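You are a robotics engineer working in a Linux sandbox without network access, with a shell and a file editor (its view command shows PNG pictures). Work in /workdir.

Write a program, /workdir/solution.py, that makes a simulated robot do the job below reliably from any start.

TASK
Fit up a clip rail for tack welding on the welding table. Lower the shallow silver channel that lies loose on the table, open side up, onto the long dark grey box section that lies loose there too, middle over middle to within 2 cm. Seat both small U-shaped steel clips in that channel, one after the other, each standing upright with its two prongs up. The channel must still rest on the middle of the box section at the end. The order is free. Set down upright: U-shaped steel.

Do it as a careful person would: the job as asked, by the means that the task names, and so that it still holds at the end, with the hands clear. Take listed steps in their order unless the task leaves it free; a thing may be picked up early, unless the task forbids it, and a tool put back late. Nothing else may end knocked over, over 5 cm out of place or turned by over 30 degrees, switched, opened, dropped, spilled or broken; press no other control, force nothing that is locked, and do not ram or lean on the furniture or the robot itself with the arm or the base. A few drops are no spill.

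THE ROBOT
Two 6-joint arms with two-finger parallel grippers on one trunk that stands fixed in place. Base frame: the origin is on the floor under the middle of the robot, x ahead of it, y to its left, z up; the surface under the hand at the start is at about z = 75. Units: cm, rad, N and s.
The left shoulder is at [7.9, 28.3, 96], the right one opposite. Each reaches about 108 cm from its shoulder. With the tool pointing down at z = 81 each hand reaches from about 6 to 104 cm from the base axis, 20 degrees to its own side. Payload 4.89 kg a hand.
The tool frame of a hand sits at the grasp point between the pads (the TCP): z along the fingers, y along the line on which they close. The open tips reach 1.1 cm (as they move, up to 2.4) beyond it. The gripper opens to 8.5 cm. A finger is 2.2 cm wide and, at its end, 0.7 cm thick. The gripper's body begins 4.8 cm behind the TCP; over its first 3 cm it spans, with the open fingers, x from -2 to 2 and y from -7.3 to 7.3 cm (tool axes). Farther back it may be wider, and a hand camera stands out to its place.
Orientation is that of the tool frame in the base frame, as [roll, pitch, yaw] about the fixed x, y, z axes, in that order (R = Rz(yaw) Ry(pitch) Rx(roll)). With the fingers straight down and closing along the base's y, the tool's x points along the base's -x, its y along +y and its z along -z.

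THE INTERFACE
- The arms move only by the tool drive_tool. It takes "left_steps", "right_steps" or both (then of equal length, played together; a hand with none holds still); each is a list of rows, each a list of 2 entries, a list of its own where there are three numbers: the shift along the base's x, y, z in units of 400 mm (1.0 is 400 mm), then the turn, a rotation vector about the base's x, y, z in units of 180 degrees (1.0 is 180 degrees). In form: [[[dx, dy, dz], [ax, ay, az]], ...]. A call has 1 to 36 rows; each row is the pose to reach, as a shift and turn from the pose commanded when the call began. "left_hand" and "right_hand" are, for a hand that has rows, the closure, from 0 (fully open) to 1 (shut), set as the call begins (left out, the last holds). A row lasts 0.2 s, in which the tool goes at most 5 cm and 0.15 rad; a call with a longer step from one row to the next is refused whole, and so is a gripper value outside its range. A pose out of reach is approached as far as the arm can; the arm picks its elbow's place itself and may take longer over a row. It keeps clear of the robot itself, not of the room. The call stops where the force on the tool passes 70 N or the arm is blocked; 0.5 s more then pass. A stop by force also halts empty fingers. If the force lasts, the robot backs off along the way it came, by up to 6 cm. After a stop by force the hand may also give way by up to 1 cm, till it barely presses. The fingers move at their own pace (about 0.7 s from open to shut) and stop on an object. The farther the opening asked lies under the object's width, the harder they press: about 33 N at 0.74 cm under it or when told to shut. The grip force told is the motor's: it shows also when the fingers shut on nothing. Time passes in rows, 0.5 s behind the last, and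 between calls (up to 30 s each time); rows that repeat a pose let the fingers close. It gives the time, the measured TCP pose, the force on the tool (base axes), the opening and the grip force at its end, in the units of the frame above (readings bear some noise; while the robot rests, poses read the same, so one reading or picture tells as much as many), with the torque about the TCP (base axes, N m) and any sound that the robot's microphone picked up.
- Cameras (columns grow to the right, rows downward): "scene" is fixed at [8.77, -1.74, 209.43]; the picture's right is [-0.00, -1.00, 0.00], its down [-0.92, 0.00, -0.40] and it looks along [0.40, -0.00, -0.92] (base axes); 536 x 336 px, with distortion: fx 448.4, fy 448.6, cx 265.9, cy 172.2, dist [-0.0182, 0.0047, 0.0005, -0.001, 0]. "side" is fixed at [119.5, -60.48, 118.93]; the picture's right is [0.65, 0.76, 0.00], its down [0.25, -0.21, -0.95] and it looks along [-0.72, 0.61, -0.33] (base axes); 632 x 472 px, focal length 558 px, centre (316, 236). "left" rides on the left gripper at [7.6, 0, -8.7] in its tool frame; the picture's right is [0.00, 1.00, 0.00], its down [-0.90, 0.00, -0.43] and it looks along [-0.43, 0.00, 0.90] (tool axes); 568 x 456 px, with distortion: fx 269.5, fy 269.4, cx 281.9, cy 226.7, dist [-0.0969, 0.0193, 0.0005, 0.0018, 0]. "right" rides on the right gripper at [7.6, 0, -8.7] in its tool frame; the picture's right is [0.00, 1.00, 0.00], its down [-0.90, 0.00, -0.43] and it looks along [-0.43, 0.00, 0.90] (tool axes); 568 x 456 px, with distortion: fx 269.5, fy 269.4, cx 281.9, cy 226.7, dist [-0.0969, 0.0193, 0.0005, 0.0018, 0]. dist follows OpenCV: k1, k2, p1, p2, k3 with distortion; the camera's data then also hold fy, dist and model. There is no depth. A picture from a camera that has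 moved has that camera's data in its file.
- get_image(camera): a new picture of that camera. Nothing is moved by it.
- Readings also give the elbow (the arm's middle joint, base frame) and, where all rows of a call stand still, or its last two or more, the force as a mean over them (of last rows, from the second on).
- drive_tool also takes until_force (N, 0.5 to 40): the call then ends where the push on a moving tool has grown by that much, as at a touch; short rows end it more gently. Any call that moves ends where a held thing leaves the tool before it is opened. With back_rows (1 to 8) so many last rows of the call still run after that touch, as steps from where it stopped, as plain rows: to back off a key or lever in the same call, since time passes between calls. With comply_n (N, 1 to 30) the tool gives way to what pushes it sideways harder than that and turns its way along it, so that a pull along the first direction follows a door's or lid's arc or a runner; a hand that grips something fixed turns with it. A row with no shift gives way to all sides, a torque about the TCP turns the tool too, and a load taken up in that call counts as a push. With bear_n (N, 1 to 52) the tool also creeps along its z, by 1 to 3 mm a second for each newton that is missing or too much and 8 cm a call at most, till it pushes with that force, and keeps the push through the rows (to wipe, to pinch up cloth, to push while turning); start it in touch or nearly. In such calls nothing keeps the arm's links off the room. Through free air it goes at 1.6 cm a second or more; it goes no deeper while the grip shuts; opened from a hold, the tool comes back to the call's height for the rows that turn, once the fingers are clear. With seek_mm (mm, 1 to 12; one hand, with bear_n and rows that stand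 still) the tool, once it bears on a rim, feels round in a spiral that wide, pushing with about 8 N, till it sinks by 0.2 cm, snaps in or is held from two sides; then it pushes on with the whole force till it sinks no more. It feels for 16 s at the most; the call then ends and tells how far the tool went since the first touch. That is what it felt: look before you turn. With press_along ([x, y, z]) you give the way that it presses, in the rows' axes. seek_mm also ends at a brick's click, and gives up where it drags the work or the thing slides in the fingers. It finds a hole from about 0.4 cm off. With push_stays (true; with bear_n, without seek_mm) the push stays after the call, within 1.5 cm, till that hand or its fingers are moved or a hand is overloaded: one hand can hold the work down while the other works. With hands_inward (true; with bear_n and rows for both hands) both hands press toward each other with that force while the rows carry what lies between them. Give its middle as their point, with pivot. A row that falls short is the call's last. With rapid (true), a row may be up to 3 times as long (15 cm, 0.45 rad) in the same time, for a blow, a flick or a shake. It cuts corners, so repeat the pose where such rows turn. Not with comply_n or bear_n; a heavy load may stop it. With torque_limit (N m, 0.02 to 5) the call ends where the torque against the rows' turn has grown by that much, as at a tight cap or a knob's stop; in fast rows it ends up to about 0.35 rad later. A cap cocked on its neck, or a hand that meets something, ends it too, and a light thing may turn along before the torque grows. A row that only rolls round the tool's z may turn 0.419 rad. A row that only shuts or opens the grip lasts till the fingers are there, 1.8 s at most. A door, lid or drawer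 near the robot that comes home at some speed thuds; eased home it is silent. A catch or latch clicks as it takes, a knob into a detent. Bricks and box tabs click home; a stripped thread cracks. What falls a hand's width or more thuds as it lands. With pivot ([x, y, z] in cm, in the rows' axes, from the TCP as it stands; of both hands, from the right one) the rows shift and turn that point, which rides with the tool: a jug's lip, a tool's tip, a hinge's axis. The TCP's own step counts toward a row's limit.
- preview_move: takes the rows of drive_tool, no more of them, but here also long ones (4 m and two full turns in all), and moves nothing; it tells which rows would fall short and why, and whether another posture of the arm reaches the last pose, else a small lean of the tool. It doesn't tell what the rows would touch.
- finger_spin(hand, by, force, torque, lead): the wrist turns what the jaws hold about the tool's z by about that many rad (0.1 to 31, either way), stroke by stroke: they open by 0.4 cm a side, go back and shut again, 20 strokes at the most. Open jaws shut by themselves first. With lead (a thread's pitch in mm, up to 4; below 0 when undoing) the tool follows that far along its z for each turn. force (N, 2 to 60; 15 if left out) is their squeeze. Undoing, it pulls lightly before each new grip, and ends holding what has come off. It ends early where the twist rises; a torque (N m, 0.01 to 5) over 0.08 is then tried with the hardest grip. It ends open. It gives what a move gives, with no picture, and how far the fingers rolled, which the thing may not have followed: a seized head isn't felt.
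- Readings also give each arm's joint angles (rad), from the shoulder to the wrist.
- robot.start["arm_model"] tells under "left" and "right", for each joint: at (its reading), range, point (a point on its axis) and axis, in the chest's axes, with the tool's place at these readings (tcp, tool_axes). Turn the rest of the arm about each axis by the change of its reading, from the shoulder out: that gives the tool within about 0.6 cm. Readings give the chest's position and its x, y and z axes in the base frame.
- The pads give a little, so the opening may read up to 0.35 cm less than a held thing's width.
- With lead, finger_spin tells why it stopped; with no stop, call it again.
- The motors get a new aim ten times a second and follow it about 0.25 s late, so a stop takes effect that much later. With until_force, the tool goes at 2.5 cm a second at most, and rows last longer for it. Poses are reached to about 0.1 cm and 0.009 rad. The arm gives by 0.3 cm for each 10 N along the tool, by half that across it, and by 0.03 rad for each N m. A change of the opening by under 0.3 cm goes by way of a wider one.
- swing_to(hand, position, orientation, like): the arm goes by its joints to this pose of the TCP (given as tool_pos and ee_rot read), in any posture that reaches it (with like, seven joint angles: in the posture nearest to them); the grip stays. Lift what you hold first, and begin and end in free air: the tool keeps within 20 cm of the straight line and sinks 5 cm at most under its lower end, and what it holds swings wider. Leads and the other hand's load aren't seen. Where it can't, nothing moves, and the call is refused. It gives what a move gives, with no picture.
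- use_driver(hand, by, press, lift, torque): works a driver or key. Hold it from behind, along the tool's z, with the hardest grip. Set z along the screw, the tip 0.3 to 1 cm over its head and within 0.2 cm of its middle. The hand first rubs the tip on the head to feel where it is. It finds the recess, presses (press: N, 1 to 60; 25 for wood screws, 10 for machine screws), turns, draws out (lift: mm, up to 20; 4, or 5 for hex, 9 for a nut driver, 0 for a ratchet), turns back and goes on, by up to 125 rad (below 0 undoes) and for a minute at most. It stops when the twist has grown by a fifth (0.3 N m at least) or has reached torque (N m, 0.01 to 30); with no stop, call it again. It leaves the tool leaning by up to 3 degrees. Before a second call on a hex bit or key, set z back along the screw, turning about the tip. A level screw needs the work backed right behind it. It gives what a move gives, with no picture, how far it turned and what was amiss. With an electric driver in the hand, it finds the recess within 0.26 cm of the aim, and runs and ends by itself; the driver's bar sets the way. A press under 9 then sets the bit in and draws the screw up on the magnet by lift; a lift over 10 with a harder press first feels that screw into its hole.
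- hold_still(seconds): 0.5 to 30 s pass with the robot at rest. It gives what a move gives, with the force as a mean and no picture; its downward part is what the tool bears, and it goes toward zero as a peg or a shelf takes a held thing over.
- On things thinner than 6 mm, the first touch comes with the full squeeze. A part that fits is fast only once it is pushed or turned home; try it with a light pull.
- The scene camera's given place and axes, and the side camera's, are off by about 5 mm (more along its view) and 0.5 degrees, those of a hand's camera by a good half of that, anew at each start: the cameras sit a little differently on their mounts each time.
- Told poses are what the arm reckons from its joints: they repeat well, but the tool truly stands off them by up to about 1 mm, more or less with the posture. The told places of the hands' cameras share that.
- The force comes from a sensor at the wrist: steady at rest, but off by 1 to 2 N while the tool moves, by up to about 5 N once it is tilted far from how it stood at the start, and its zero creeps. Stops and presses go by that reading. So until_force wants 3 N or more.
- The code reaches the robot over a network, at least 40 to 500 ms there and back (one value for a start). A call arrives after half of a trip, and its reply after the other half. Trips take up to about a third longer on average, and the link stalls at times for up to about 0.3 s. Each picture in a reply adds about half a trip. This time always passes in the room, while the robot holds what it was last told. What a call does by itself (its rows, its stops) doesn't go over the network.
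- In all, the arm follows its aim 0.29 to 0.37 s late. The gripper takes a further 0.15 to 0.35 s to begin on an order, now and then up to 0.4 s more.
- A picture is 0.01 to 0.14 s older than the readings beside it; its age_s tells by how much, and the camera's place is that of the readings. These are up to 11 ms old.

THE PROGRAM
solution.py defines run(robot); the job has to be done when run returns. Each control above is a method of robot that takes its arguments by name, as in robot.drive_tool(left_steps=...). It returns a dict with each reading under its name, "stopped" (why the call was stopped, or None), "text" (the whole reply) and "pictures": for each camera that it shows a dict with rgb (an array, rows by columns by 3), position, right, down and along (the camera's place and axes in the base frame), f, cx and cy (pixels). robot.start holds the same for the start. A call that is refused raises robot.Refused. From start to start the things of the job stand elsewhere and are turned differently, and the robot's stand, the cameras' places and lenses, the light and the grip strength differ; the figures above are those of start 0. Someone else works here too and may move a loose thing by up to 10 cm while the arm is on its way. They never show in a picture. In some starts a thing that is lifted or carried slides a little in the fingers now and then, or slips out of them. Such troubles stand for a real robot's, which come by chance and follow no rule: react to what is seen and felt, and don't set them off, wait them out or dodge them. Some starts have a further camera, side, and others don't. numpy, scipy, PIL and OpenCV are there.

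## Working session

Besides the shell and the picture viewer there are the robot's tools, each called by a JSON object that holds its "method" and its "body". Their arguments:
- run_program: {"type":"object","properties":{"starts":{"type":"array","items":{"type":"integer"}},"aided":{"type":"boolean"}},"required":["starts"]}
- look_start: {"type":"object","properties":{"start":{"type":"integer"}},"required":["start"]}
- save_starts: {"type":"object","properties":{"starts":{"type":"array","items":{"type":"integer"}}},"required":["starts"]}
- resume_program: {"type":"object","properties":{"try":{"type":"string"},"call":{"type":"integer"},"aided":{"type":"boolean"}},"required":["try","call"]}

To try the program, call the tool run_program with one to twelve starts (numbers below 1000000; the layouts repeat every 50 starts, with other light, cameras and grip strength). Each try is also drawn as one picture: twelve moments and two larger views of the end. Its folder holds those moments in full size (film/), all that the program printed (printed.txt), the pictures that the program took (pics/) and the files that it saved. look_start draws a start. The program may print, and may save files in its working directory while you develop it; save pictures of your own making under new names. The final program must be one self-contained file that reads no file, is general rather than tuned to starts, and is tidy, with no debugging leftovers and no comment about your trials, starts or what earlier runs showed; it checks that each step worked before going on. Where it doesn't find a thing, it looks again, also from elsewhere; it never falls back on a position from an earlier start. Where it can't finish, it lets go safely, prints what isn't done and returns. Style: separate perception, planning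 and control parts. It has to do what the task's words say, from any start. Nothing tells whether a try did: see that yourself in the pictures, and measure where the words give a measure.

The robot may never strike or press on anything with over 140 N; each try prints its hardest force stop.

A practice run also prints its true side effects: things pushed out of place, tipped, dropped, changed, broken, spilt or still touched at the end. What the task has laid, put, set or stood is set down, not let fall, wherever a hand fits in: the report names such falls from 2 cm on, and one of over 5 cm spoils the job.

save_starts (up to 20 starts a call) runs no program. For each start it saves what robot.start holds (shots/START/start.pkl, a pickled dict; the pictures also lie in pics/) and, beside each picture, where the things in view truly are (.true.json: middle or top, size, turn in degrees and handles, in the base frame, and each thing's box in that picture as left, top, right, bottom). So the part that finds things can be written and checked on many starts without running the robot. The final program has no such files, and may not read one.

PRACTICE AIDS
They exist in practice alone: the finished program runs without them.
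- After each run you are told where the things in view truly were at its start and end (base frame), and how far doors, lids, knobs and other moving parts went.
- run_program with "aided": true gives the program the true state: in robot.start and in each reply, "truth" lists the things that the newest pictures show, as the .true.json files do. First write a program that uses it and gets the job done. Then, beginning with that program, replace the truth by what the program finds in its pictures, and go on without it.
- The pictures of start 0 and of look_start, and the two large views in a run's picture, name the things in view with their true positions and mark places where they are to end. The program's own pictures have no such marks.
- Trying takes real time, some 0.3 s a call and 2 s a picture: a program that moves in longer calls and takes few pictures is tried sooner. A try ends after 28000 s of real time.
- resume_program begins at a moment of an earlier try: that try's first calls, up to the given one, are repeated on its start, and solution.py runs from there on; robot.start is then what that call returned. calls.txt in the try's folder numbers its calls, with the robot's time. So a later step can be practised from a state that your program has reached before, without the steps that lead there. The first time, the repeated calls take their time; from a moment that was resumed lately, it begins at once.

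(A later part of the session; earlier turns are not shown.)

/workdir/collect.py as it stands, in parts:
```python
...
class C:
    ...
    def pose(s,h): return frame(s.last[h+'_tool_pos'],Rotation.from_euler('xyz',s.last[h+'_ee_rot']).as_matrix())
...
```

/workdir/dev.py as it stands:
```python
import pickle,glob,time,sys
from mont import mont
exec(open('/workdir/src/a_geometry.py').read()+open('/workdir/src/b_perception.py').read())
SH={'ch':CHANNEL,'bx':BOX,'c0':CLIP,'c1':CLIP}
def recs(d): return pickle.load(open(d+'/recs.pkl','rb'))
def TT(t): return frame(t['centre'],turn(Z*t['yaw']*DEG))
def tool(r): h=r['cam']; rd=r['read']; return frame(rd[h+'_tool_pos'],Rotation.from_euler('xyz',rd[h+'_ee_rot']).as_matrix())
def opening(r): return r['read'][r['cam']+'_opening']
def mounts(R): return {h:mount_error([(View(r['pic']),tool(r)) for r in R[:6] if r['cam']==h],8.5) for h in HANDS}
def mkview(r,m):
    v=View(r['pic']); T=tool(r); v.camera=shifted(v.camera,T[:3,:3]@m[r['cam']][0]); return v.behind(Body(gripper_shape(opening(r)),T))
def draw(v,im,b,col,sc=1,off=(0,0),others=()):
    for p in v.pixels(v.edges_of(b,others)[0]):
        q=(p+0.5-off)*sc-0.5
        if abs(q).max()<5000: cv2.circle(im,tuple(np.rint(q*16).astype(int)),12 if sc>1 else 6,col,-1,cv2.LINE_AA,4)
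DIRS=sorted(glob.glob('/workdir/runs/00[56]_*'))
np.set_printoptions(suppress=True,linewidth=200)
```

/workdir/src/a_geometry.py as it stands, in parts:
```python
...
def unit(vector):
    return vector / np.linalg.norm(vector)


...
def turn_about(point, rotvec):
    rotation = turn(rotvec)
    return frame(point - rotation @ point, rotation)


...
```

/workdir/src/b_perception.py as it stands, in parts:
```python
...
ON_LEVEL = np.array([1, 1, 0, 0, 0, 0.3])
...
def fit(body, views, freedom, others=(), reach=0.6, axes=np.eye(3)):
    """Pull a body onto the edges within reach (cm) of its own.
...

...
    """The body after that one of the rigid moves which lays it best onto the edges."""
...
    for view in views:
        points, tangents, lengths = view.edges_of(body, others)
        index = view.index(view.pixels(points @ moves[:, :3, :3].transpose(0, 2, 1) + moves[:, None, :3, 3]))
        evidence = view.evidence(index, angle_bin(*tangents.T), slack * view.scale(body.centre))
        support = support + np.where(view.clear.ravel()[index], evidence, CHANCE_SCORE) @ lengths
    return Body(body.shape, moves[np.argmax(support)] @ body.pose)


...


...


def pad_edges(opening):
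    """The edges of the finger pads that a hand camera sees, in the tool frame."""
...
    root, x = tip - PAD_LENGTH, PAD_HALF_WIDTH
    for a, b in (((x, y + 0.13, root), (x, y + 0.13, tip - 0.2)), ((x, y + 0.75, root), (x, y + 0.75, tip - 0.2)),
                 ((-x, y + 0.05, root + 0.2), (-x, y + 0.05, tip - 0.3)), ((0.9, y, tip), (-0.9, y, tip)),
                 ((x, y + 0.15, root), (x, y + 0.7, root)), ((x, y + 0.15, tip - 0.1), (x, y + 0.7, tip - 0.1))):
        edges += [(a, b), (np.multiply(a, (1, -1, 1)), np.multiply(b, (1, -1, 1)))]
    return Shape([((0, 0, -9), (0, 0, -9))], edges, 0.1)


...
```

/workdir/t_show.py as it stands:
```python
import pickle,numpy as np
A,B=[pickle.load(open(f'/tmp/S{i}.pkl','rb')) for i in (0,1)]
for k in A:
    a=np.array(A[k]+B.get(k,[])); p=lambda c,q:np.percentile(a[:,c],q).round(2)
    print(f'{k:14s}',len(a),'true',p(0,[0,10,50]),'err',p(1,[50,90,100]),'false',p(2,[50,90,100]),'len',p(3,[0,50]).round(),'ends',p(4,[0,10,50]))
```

```bash
cd /workdir; python3 - <<'E'
s=open('src/b_perception.py').read()
if 'def track(' not in s:
  s=s.replace('''def pad_edges(opening):''','''def moves_about(point, shifts, rotvecs):
    turns = np.array([turn_about(point, rotvec) for rotvec in rotvecs])
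    moves = np.tile(turns, (len(shifts), 1, 1))
    moves[:, :3, 3] += np.repeat(shifts, len(turns), axis=0)
    return moves


def track(body, views, others=()):
    """Fit a resting body that is expected within about a centimetre of its pose."""
    spans = body.shape.size * np.linalg.norm(body.pose[:2, :3], axis=0)
    along = unit(body.pose[:3, spans.argmax()] * (1, 1, 0))
    across, ticks = np.cross(Z, along), np.linspace(-0.7, 0.7, 15)
    shifts = [a * along + b * across for a in ticks[1::2] for b in ticks]
    body = best_move(body, views, moves_about(body.centre, shifts, np.outer(ticks[1::2] * 1.6 / spans.max(), Z)), others)
    slides = np.outer(np.arange(-0.4 * spans.max(), 0.4 * spans.max(), 0.1), along)
    body = best_move(body, views, moves_about(body.centre, slides, [0 * Z]), others)
    return fit(body, views, ON_LEVEL, others, reach=0.2)


def pad_edges(opening):''')
  s=s.replace('''    """The body after that one of the rigid moves which lays it best onto the edges."""
    support = 0
''','''    """The body after that one of the rigid moves which lays it best onto the edges."""
    support = -8 * np.sqrt(np.linalg.norm(moves[:, :3, :3] @ body.centre + moves[:, :3, 3] - body.centre, axis=1))
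''').replace("slack=0.15","slack=0.09")
open('src/b_perception.py','w').write(s)
E
sed -i 's/m=fit(b,\[v\],ON_LEVEL,oth)/m=track(b,[v],oth)/; s/f=fit(f,\[v\],ON_LEVEL,oth)/f=track(f,[v],oth)/' t_track.py
sed -i "s/^            es=rate/            if m.score<0.26 or mismatch(m,B[n])>0.45: print(d[-7:],r['tag'],n,round(m.score,2),apply(inverse(B[n].pose),m.centre).round(2))\n            es=rate/" t_track.py
export OMP_NUM_THREADS=1 OPENBLAS_NUM_THREADS=1; time (python3 t_track.py 0 & python3 t_track.py 1; wait); python3 t_show.py
```

```text
start28 hover ch ch 0.45 [ 1.26 -0.06  0.  ]
start28 over c1 bx 0.53 [-3.16  0.03  0.  ]
start34 placed ch bx 0.3 [-2.93  0.07  0.  ]
_start9 placed ch bx 0.33 [ 2.94 -0.06  0.  ]
start20 placed c0 ch 0.41 [ 2.54 -0.    0.  ]
start20 placed c0 c0 0.25 [-0.11  0.19  0.  ]
start33 placed ch bx 0.52 [-2.69 -0.14  0.  ]
_start6 placed c0 bx 0.15 [-0.07  0.04  0.  ]
_start6 placed c1 bx 0.21 [-0.08  0.82  0.  ]
hover ch ch    19 true [0.37 0.4  0.49] err [0.25 0.38 1.27] false [0.13 0.21 0.22] len [1701. 1807.] ends [-0.01  0.34  0.37]
near ch ch     19 true [0.36 0.36 0.42] err [0.2  0.28 0.32] false [0.19 0.26 0.31] len [1713. 2226.] ends [0.14 0.16 0.35]
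stage ch bx    13 true [0.32 0.35 0.47] err [0.18 0.25 0.31] false [0.2  0.23 0.3 ] len [1376. 1420.] ends [0.24 0.3  0.42]
placed ch bx   17 true [0.3  0.35 0.5 ] err [0.29 2.83 2.95] false [0.06 0.29 0.41] len [161. 445.] ends [0.25 0.28 0.41]
placed ch ch   15 true [0.41 0.44 0.53] err [0.24 0.31 0.35] false [0.23 0.28 0.34] len [1451. 1676.] ends [0.36 0.38 0.44]
hover cl cl    35 true [0.34 0.38 0.43] err [0.12 0.22 0.27] false [0.12 0.22 0.23] len [383. 405.] ends [0. 0. 0.]
near cl cl     35 true [0.26 0.29 0.34] err [0.12 0.21 0.28] false [0.11 0.14 0.17] len [570. 596.] ends [0. 0. 0.]
over cl ch     29 true [0.27 0.33 0.4 ] err [0.16 0.27 0.33] false [0.16 0.22 0.24] len [1995. 2149.] ends [0.22 0.27 0.4 ]
over cl bx     29 true [0.31 0.32 0.49] err [0.17 0.27 3.16] false [0.16 0.28 0.34] len [ 788. 1102.] ends [0.01 0.33 0.46]
placed cl cl   27 true [0.25 0.28 0.34] err [0.17 0.28 0.43] false [0.08 0.12 0.14] len [414. 425.] ends [0. 0. 0.]
placed cl bx   32 true [0.15 0.31 0.47] err [0.16 0.3  1.12] false [0.09 0.17 0.2 ] len [600. 888.] ends [0.25 0.34 0.48]
placed cl ch   32 true [0.3  0.41 0.47] err [0.17 0.29 2.54] false [0.12 0.23 0.25] len [1726. 1834.] ends [0.15 0.3  0.39]
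real	0m22.771s
user	0m41.321s
sys	0m2.720s
```

```bash
cd /workdir && ls -la && ls src runs && cat src/a_geometry.py
```

```text
total 112
drwxr-xr-x  8 agent agent  4096 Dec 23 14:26 .
drwxr-xr-x 22 root  root   4096 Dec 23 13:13 ..
-rw-r--r--  1 agent agent  3360 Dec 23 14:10 cal.pkl
-rw-r--r--  1 agent agent  2106 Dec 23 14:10 cal1.py
-rw-r--r--  1 agent agent  1080 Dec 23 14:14 cal2.py
-rw-r--r--  1 agent agent   965 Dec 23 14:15 cal3.py
-rw-r--r--  1 agent agent   643 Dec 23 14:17 cal4.py
-rw-r--r--  1 agent agent  6853 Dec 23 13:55 collect.py
-rw-r--r--  1 agent agent  1691 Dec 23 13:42 ctl0.py
-rw-r--r--  1 agent agent  1092 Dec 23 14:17 dev.py
-rw-r--r--  1 agent agent   512 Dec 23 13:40 mont.py
-rw-r--r--  1 agent agent  3112 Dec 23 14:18 mounts.pkl
drwxr-xr-x  2 agent agent  4096 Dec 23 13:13 pics
-rw-r--r--  1 agent agent  1043 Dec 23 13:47 reach.py
drwxr-xr-x 22 agent agent  4096 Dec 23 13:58 runs
drwxr-xr-x 38 agent agent  4096 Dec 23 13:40 shots
-rw-r--r--  1 agent agent 12929 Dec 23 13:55 solution.py
drwxr-xr-x  2 agent agent  4096 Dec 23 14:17 src
drwxr-xr-x  3 agent agent  4096 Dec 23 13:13 start0
-rw-r--r--  1 agent agent   327 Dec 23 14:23 t_show.py
-rw-r--r--  1 agent agent  1025 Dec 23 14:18 t_survey.py
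-rw-r--r--  1 agent agent  1790 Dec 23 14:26 t_track.py
-rw-r--r--  1 agent agent   748 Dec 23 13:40 truth.py
drwxr-xr-x  2 agent agent  4096 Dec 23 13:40 v
runs:
003_start0
004_start2
004_start34
004_start9
005_start1
005_start3
005_start4
005_start9
006_start10
006_start11
006_start15
006_start19
006_start2
006_start20
006_start28
006_start33
006_start34
006_start6
006_start7
006_start8

src:
a_geometry.py
b_perception.py
"""Fit up a clip rail: the channel goes onto the box section, two clips go into the channel.

Parts: geometry, perception (edge models fitted to hand camera pictures), planning (reach,
grasps, viewpoints), control (guarded motions) and the job that ties them together.
Lengths are in cm, angles in rad, poses are 4 x 4 matrices in the base frame.
"""
import copy
import itertools
from dataclasses import dataclass

import cv2
import numpy as np
from scipy.spatial.transform import Rotation

# ---------------------------------------------------------------------------------------------
# Geometry
# ---------------------------------------------------------------------------------------------

TABLE_Z = 75.0
HANDS = ("left", "right")
SIDE = {"left": 1.0, "right": -1.0}
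X, Y, Z = np.eye(3)
DEG = np.pi / 180
TOOL_DOWN = np.diag([-1.0, 1.0, -1.0])


def unit(vector):
    return vector / np.linalg.norm(vector)


def wrap(angle, period=2 * np.pi):
    return (angle + period / 2) % period - period / 2


def turn(rotvec):
    return Rotation.from_rotvec(rotvec).as_matrix()


def rotvec_of(rotation):
    return Rotation.from_matrix(rotation).as_rotvec()


def frame(position=(0, 0, 0), rotation=np.eye(3)):
    pose = np.eye(4)
    pose[:3, :3], pose[:3, 3] = rotation, position
    return pose


def inverse(pose):
    return frame(-pose[:3, :3].T @ pose[:3, 3], pose[:3, :3].T)


def apply(pose, points):
    return points @ pose[:3, :3].T + pose[:3, 3]


def shifted(pose, shift):
    return frame(pose[:3, 3] + shift, pose[:3, :3])


def turn_about(point, rotvec):
    rotation = turn(rotvec)
    return frame(point - rotation @ point, rotation)


def heading(vector):
    return np.arctan2(vector[1], vector[0])


class Shape:
    """A rigid body made of axis-aligned slabs, with sample points along its edges."""

    def __init__(self, slabs, edges=None, spacing=0.5):
        self.slabs = np.sort(np.array(slabs, float), axis=1)
        self.size = self.slabs[:, 1].max(0) - self.slabs[:, 0].min(0)
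        self.edges = np.array(self._slab_edges() if edges is None else edges, float)
        self.corners = np.unique(self.edges.reshape(-1, 3), axis=0)
        points, steps = [], []
        for a, b in self.edges:
            count = int(round(np.linalg.norm(b - a) / spacing))
            points += [a + (b - a) * (i + 0.5) / count for i in range(count)]
            steps += [(b - a) / max(count, 1)] * count
        self.points, self.steps = np.array(points), np.array(steps)
        self.outline = np.vstack([self.points, self.corners])

    def _slab_edges(self):
        edges = []
        for slab in self.slabs:
            corners = np.array(list(itertools.product(*slab.T)))
            edges += [(a, b) for a, b in itertools.combinations(corners, 2) if (a != b).sum() == 1]
        return edges

    def distance(self, points):
        """Signed distance of points (own frame) from the body."""
        beyond = np.maximum(self.slabs[:, 0] - points[:, None], points[:, None] - self.slabs[:, 1])
        outside = np.linalg.norm(np.maximum(beyond, 0), axis=2)
        return (outside + np.minimum(beyond.max(2), 0)).min(1)

    def hides(self, eye, points, grow=-0.02):
        """Which points (own frame) the body hides from the eye."""
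        ray = (points - eye)[:, None] + 1e-9
        low = (self.slabs[:, 0] - grow - eye) / ray
        high = (self.slabs[:, 1] + grow - eye) / ray
        enter, leave = np.minimum(low, high).max(2), np.maximum(low, high).min(2)
        return ((enter < leave) & (enter < 1) & (enter > 0)).any(1)


def extruded(length, outlines, plates, spacing):
    """A profile in the y-z plane, drawn out along x."""
    half, edges = length / 2, []
    for outline in outlines:
        for a, b in zip(outline, outline[1:] + outline[:1]):
            edges += [((-half, *a), (half, *a))] + [((x, *a), (x, *b)) for x in (-half, half)]
    return Shape([((-half, *a), (half, *b)) for a, b in plates], edges, spacing)


def u_section(length, width, height, wall, spacing):
    y, z = width / 2, height / 2
    half = [(y, -z), (y, z), (y - wall, z), (y - wall, wall - z)]
    outline = half + [(-a, b) for a, b in reversed(half)]
    plates = [((-y, -z), (y, wall - z)), ((-y, -z), (wall - y, z)), ((y - wall, -z), (y, z))]
    return extruded(length, [outline], plates, spacing)


def square_section(length, width, spacing):
    y = width / 2
    return extruded(length, [[(y, -y), (y, y), (-y, y), (-y, -y)]], [((-y, -y), (y, y))], spacing)


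CHANNEL_WALL, CLIP_WALL = 0.3, 0.2
BOX = square_section(30.0, 4.0, 0.5)
CHANNEL = u_section(24.0, 4.0, 1.6, CHANNEL_WALL, 0.5)
CLIP = u_section(1.8, 4.4, 4.2, CLIP_WALL, 0.42)

MAX_OPENING = 8.5
PAD_HALF_WIDTH, PAD_THICKNESS, PAD_LENGTH = 1.1, 0.75, 3.75


def tip_reach(opening):
    """How far the finger tips stand beyond the TCP."""
    return float(np.interp(opening, [2.0, 4.0, 5.5, 7.0, 8.5], [2.42, 2.27, 2.0, 1.65, 1.1]))


def gripper_shape(opening):
    """Fingers, links, body, camera and wrist in the tool frame."""
    y, tip = opening / 2, tip_reach(opening)
    root = tip - PAD_LENGTH
    slabs = [((-2.0, -3.8, -8.0), (2.0, 3.8, -5.3)), ((-3.8, -4.3, -16.0), (3.8, 4.3, -7.0)),
             ((3.8, -2.3, -13.0), (10.0, 2.3, -7.5)), ((-5.0, -5.0, -30.0), (5.0, 5.0, -16.0))]
    for s in (-1, 1):
        slabs += [((-PAD_HALF_WIDTH, s * y, root), (PAD_HALF_WIDTH, s * (y + PAD_THICKNESS), tip)),
                  ((-0.8, s * y, root), (0.8, s * (y + 1.3), tip - 1.5)),
                  ((-1.4, s * y, -5.0), (1.4, s * (y + 3.1), root)),
                  ((-2.0, s * min(y, 2.0), -10.0), (2.0, s * max(y + 3.1, 6.0), root - 1.3))]
    return Shape(slabs, spacing=1.0)


@dataclass(eq=False)
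class Body:
    """A shape at a pose."""

    shape: Shape
    pose: np.ndarray

    @property
    def centre(self):
        return self.pose[:3, 3]

    @property
    def corners(self):
        return apply(self.pose, self.shape.corners)

    @property
    def foot(self):
        return self.corners[:, 2].min()

    @property
    def top(self):
        return self.corners[:, 2].max()

    @property
    def tilt(self):
        return np.arccos(np.clip(self.pose[2, 2], -1, 1))

    def gap(self, other):
        """Free distance to another body; negative where they overlap."""
        return min(b.shape.distance(apply(inverse(b.pose) @ a.pose, a.shape.outline)).min()
                   for a, b in ((self, other), (other, self)))
```

```bash
cd /workdir && cat src/b_perception.py
```

```text
# ---------------------------------------------------------------------------------------------
# Perception
# ---------------------------------------------------------------------------------------------

ANGLE_BINS = 16
CHANCE_SCORE = 0.15
NUDGES = np.array(list(itertools.product((-1, 0, 1), repeat=2)))
ON_LEVEL = np.array([1, 1, 0, 0, 0, 0.3])
SHIFT_ONLY = np.array([1, 1, 1, 0, 0, 0])
ANY_WAY = np.array([1, 1, 1, 0.3, 0.3, 0.3])


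def sphere_points(step, limit):
    """Unit vectors about a step apart, up to the limit's angle from the z axis."""
    vectors = []
    for polar in np.arange(0, limit + 1e-6, step):
        count = 4 * int(np.ceil(np.pi / 2 * np.sin(polar) / step - 1e-6)) or 1
        vectors += [turn(Z * 2 * np.pi * i / count) @ turn(Y * polar) @ Z for i in range(count)]
    return np.array(vectors)


EDGE_DIRECTIONS = np.array([d for d in sphere_points(11.25 * DEG, np.pi / 2) if d @ (1e-4, 1e-2, 1) > 0])


def find_edges(rgb):
    """Thin edges of a picture: strength (0 to 1) and direction for each pixel."""
    log = np.log(rgb.astype(np.float32) + 25)
    red, green, blue = cv2.split(log)
    xx = yy = xy = 0
    for channel, sigma, floor in (((red + green + blue) / 3, 0.8, 0.004),
                                  (red - (green + blue) / 2, 1.3, 0.002)):
        smooth = cv2.GaussianBlur(channel, (0, 0), sigma)
        gx, gy = cv2.Scharr(smooth, -1, 1, 0) / 32, cv2.Scharr(smooth, -1, 0, 1) / 32
        grain = np.hypot(floor, np.median(np.hypot(gx, gy)))
        gx, gy = gx / grain, gy / grain
        xx, yy, xy = xx + gx * gx, yy + gy * gy, xy + gx * gy
    normal = 0.5 * np.arctan2(2 * xy, xx - yy)
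    slope = np.sqrt(np.hypot(2 * xy, xx - yy))
    rows, columns = np.indices(slope.shape, np.float32)
    dx, dy = np.cos(normal), np.sin(normal)

    def beside(step):
        return cv2.remap(slope, columns + step * dx, rows + step * dy, cv2.INTER_LINEAR)

    crest = (slope >= beside(0.9)) & (slope >= beside(-0.9))
    sharp = np.maximum(slope - np.minimum(beside(2.5), beside(-2.5)), 0)
    return crest * sharp ** 2 / (sharp ** 2 + 2.0 ** 2), normal + np.pi / 2


def angle_bin(dx, dy):
    return np.rint(np.arctan2(dy, dx) * (ANGLE_BINS / np.pi)).astype(np.int32) % ANGLE_BINS


class View:
    """One hand camera picture, freed of distortion, with its camera pose and its edges."""

    def __init__(self, picture):
        axes = np.column_stack([picture[k] for k in ("right", "down", "along")])
        self.camera = frame(picture["position"], axes)
        self.f = picture["f"]
        lens = np.array([[self.f, 0, picture["cx"]], [0, picture.get("fy", self.f), picture["cy"]], Z])
        height, width = picture["rgb"].shape[:2]
        border = width // 16
        self.centre = np.array([picture["cx"], picture["cy"]]) + border
        ideal = np.array([[self.f, 0, self.centre[0]], [0, self.f, self.centre[1]], Z])
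        u, v = cv2.initUndistortRectifyMap(lens, np.array(picture.get("dist", np.zeros(5)), float), None,
                                           ideal, (width + 2 * border, height + border), cv2.CV_32FC1)
        self.rgb = cv2.remap(np.asarray(picture["rgb"], np.uint8), u, v, cv2.INTER_CUBIC,
                             borderMode=cv2.BORDER_REFLECT)
        self.clear = ((u > 1) & (u < width - 2) & (v > 1) & (v < height - 2)).astype(np.uint8)
        self.clear[[0, -1]] = self.clear[:, [0, -1]] = 0
        self.strength, self.angle = find_edges(self.rgb)
        self._fields = {}

    def pixels(self, points):
        local = apply(inverse(self.camera), points)
        return self.f * local[..., :2] / np.maximum(local[..., 2:], 0.5) + self.centre

    def scale(self, point):
        """Pixels per cm at a point."""
        return self.f / max(apply(inverse(self.camera), point)[2], 8.0)

    def index(self, pixels):
        """Flat index of each pixel; outside the picture, of one on its rim."""
        height, width = self.clear.shape
        column = np.clip(pixels[..., 0] + 0.5, 0, width - 1).astype(np.int32)
        row = np.clip(pixels[..., 1] + 0.5, 0, height - 1).astype(np.int32)
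        return row * width + column

    def behind(self, body):
        """This view without the pixels that a body in the foreground takes up."""
        view = copy.copy(self)
        view.clear, view._fields = self.clear.copy(), {}
        for slab in body.shape.slabs:
            corners = apply(body.pose, np.array(list(itertools.product(*slab.T))))
            if apply(inverse(self.camera), corners)[:, 2].max() > 4:
                hull = cv2.convexHull(np.rint(self.pixels(corners)).astype(np.int32))
                cv2.fillConvexPoly(view.clear, hull, 0)
                cv2.polylines(view.clear, [hull], True, 0, 4)
        return view

    def without(self, bodies):
        """This view without the edges that the given bodies account for."""
        view = copy.copy(self)
        view.strength, view._fields = self.strength.copy(), {}
        along, across = np.meshgrid(np.linspace(-0.6, 0.6, 19), np.arange(-2.5, 2.6, 0.7))
        for body in bodies:
            points, tangents, lengths = self.edges_of(body, bodies)
            spots = (self.pixels(points) + along.reshape(-1, 1, 1) * tangents * lengths[:, None]
                     + across.reshape(-1, 1, 1) * tangents[:, ::-1] * (-1, 1))
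            index = self.index(spots)
            off = wrap(self.angle.ravel()[index] - np.arctan2(tangents[:, 1], tangents[:, 0]), np.pi)
            view.strength.ravel()[index[abs(off) < 15 * DEG]] = 0
        return view

    def edges_of(self, body, others=()):
        """A body's visible edge points, with their directions and lengths in the picture."""
        points = apply(body.pose, body.shape.points)
        pixels = self.pixels(points)
        shown = self.clear.ravel()[self.index(pixels)] > 0
        for other in {body, *others}:
            into = inverse(other.pose)
            shown[shown] = ~other.shape.hides(apply(into, self.camera[:3, 3]), apply(into, points[shown]))
        points = points[shown]
        steps = self.pixels(points + body.shape.steps[shown] @ body.pose[:3, :3].T) - pixels[shown]
        lengths = np.linalg.norm(steps, axis=1) + 1e-6
        return points, steps / lengths[:, None], lengths

    def evidence(self, index, bins, blur=1):
        """How clearly an edge of the given direction lies within about blur pixels."""
        blur = 2.0 ** np.clip(np.rint(np.log2(blur)), 0, 3)
        if blur not in self._fields:
            strength = self.strength * self.clear
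            edge = strength > 0.02
            layers = np.zeros(strength.shape + (ANGLE_BINS,), np.float32)
            off = wrap(self.angle[edge][:, None] - np.arange(ANGLE_BINS) * np.pi / ANGLE_BINS, np.pi)
            layers[edge] = strength[edge][:, None] * np.exp(-0.5 * (off / (14 * DEG)) ** 2)
            near = np.minimum(cv2.GaussianBlur(layers, (0, 0), blur) * np.float32(2.5 * blur), 1)
            span = int(24 + 6 * blur)
            self._fields[blur] = np.rint(127 * (near - cv2.blur(near, (span, span)))).astype(np.int8).ravel()
        return self._fields[blur][index * ANGLE_BINS + bins] * np.float32(1 / 127)


@dataclass(eq=False)
class Match(Body):
    """A body as fitted to pictures, which bear out the share score of its length pixels of edge."""

    score: float = 0.0
    length: float = 0.0

    @property
    def merit(self):
        return (self.score - CHANCE_SCORE) * self.length


def rate(body, views, others=()):
    found, expected = 0.0, 40.0
    for view in views:
        points, tangents, lengths = view.edges_of(body, others)
        pixels = view.pixels(points) + NUDGES[:, None]
        found += (view.evidence(view.index(pixels), angle_bin(*tangents.T)) @ lengths).max()
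        expected += lengths.sum()
    return Match(body.shape, body.pose, found / expected, expected)


def fit(body, views, freedom, others=(), reach=0.6, axes=np.eye(3)):
    """Pull a body onto the edges within reach (cm) of its own.

    freedom holds the likely shifts along and turns about the given axes; zero locks one.
    """
    basis = np.kron(np.eye(2), axes) * freedom
    moved = np.zeros(6)
    for share in (1.0, 0.8, 0.6, 0.45, 0.3, 0.2):
        normal, pull = np.eye(6), -moved
        for view in views:
            points, tangents, lengths = view.edges_of(body, others)
            if len(points) < 4:
                continue
            span = max(2.5, share * reach * view.scale(body.centre))
            scan = np.linspace(-span, span, 2 * int(2 * span) + 1)
            pixels, across = view.pixels(points), tangents[:, ::-1] * (-1, 1)
            profile = view.evidence(view.index(pixels + scan[:, None, None] * across), angle_bin(*tangents.T))
            profile = profile * (1 - 0.6 * (scan[:, None] / span) ** 2)
            weights = np.maximum(profile.max(0), 0) ** 2 * lengths / (4 * span)
            motions = basis.T[:, None, :3] + np.cross(basis.T[:, None, 3:], points - body.centre)
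            slopes = ((view.pixels(points + 0.01 * motions) - pixels) * across).sum(2) * 100
            normal += (slopes * weights) @ slopes.T
            pull += (slopes * weights) @ scan[profile.argmax(0)]
        change = np.linalg.solve(normal, pull)
        moved, twist = moved + change, basis @ change
        body = Body(body.shape, shifted(turn_about(body.centre, twist[3:]) @ body.pose, twist[:3]))
    return rate(body, views, others)


def best_move(body, views, moves, others=(), slack=0.09):
    """The body after that one of the rigid moves which lays it best onto the edges."""
    support = -8 * np.sqrt(np.linalg.norm(moves[:, :3, :3] @ body.centre + moves[:, :3, 3] - body.centre, axis=1))
    for view in views:
        points, tangents, lengths = view.edges_of(body, others)
        index = view.index(view.pixels(points @ moves[:, :3, :3].transpose(0, 2, 1) + moves[:, None, :3, 3]))
        evidence = view.evidence(index, angle_bin(*tangents.T), slack * view.scale(body.centre))
        support = support + np.where(view.clear.ravel()[index], evidence, CHANCE_SCORE) @ lengths
    return Body(body.shape, moves[np.argmax(support)] @ body.pose)


def moves_about(point, shifts, rotvecs):
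    turns = np.array([turn_about(point, rotvec) for rotvec in rotvecs])
    moves = np.tile(turns, (len(shifts), 1, 1))
    moves[:, :3, 3] += np.repeat(shifts, len(turns), axis=0)
    return moves


def track(body, views, others=()):
    """Fit a resting body that is expected within about a centimetre of its pose."""
    spans = body.shape.size * np.linalg.norm(body.pose[:2, :3], axis=0)
    along = unit(body.pose[:3, spans.argmax()] * (1, 1, 0))
    across, ticks = np.cross(Z, along), np.linspace(-0.7, 0.7, 15)
    shifts = [a * along + b * across for a in ticks[1::2] for b in ticks]
    body = best_move(body, views, moves_about(body.centre, shifts, np.outer(ticks[1::2] * 1.6 / spans.max(), Z)), others)
    slides = np.outer(np.arange(-0.4 * spans.max(), 0.4 * spans.max(), 0.1), along)
    body = best_move(body, views, moves_about(body.centre, slides, [0 * Z]), others)
    return fit(body, views, ON_LEVEL, others, reach=0.2)


def pad_edges(opening):
    """The edges of the finger pads that a hand camera sees, in the tool frame."""
    y, tip, edges = opening / 2, tip_reach(opening) - 0.08, []
    root, x = tip - PAD_LENGTH, PAD_HALF_WIDTH
    for a, b in (((x, y + 0.13, root), (x, y + 0.13, tip - 0.2)), ((x, y + 0.75, root), (x, y + 0.75, tip - 0.2)),
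                 ((-x, y + 0.05, root + 0.2), (-x, y + 0.05, tip - 0.3)), ((0.9, y, tip), (-0.9, y, tip)),
                 ((x, y + 0.15, root), (x, y + 0.7, root)), ((x, y + 0.15, tip - 0.1), (x, y + 0.7, tip - 0.1))):
        edges += [(a, b), (np.multiply(a, (1, -1, 1)), np.multiply(b, (1, -1, 1)))]
    return Shape([((0, 0, -9), (0, 0, -9))], edges, 0.1)


def mount_error(views_and_tools, opening):
    """How far (tool axes) a hand camera sits off its told place, judged by where it sees the pads."""
    views = []
    for view, tool in views_and_tools:
        views.append(copy.copy(view))
        views[-1].camera = inverse(tool) @ view.camera
    pads, axes = pad_edges(opening), views[0].camera[:3, :3]
    sideways, ahead = np.arange(-1.2, 1.21, 0.08), np.arange(-1.8, 1.81, 0.15)
    shifts = np.array(list(itertools.product(sideways, sideways, ahead))) @ axes.T
    support = 0
    for view in views:
        points, tangents, lengths = (a[::2] for a in view.edges_of(Body(pads, frame())))
        support += view.evidence(view.index(view.pixels(points + shifts[:, None])), angle_bin(*tangents.T), 2) @ lengths
    fits = [fit(Body(pads, frame(shifts[i])), views, SHIFT_ONLY, reach=0.12) for i in np.argsort(-support)[:8]]
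    best = max(fits, key=lambda match: match.score)
    return (-best.centre if best.score > 0.3 else np.zeros(3)), best.score


class EdgeVolume:
    """The edges of several views, cast back into a block of space above the table."""

    STEP = 0.4

    def __init__(self, views, low, high):
        self.low = np.array(low, float)
        ticks = [np.arange(a, b + self.STEP, self.STEP, dtype=np.float32) for a, b in zip(low, high)]
        grid = np.stack(np.meshgrid(*ticks, indexing="ij"), -1).transpose(2, 0, 1, 3)
        self.size, grid = grid.shape[:3], grid.reshape(-1, 3)
        self.rays, self.total, self._support = [], np.full(len(grid), 3.0, np.float32), {}
        for view in views:
            pixels = view.pixels(grid)
            index = view.index(pixels)
            cells = np.flatnonzero(view.clear.ravel()[index]).astype(np.int32)
            if len(cells):
                weight = view.f / np.linalg.norm(grid[cells] - view.camera[:3, 3], axis=1).astype(np.float32)
                plane = ((pixels[cells] - view.centre) / view.f).T.astype(np.float32, order="C")
                self.rays.append((view, cells, index[cells], plane, weight, 0.3 * np.percentile(weight, 75)))
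                self.total[cells] += weight

    def support(self, direction):
        """Mean evidence, in each cell (z, x, y), of an edge that runs in this direction."""
        key = abs(EDGE_DIRECTIONS @ direction).argmax()
        if key not in self._support:
            sums = np.zeros(len(self.total), np.float32)
            for view, cells, index, (x, y), weight, blur in self.rays:
                d = (EDGE_DIRECTIONS[key] @ view.camera[:3, :3]).astype(np.float32)
                dx, dy = d[0] - x * d[2], d[1] - y * d[2]
                length = np.minimum(np.sqrt(dx * dx + dy * dy), 1)
                sums[cells] += weight * length * view.evidence(index, angle_bin(dx, dy), max(blur, 2))
            self._support[key] = (127 * sums / self.total).astype(np.int8).reshape(self.size)
        return self._support[key]

    def search(self, shape, rotations, feet, count):
        """The likeliest poses among the rotations, with the lowest point between the heights in feet."""
        depth, rows, columns = self.size
        keep = thinned(shape)
        levels, peaks = int((feet[1] - feet[0]) / self.STEP) + 1, []
        for rotation in rotations:
            height = feet[0] - (shape.corners @ rotation[2]).min()
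            offsets = np.rint((shape.points[keep] @ rotation.T + (height - self.low[2]) * Z) / self.STEP)
            supports = [self.support(axis) for axis in rotation.T]
            sums = np.zeros((levels, rows, columns), np.int16)
            for (i, j, k), axis in zip(offsets.astype(int).tolist(), abs(shape.steps[keep]).argmax(1)):
                block = supports[axis][k:k + levels, max(i, 0):max(rows + i, 0), max(j, 0):max(columns + j, 0)]
                a, b, c = block.shape
                sums[:a, max(-i, 0):max(-i, 0) + b, max(-j, 0):max(-j, 0) + c] += block
            plan = sums.max(0)
            tops = np.argwhere((plan == cv2.dilate(plan, np.ones((7, 7), np.uint8))) & (plan > 0))
            for i, j in tops[np.argsort(-plan[tuple(tops.T)])[:count // 2 + 1]]:
                place = np.array([*self.low[:2], height]) + self.STEP * np.array([i, j, sums[:, i, j].argmax()])
                peaks.append((plan[i, j], Body(shape, frame(place, rotation))))
        bodies = []
        for _, body in sorted(peaks, key=lambda peak: -peak[0]):
            if all(mismatch(body, other) > 0.8 + shape.size[0] / 15 for other in bodies):
                bodies.append(body)
                if len(bodies) == count:
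                    break
        return bodies


def thinned(shape):
    """Indices of a shape's edge points, less those that lie close to another of their direction."""
    keep, axes = [], abs(shape.steps).argmax(1)
    for i, point in enumerate(shape.points):
        room = np.where(np.arange(3) == axes[i], 0.3 + shape.size / 30, 0.35)
        if not any(axes[j] == axes[i] and (abs(shape.points[j] - point) < room).all() for j in keep):
            keep.append(i)
    return keep


def mismatch(a, b):
    """How far the corners of two placings of one shape lie from each other at most."""
    return np.linalg.norm(a.corners[:, None] - b.corners, axis=2).min(1).max()


def headings(attitude, step, period=np.pi):
    return [turn(Z * yaw) @ attitude for yaw in np.arange(0, period - 1e-6, step)]
```

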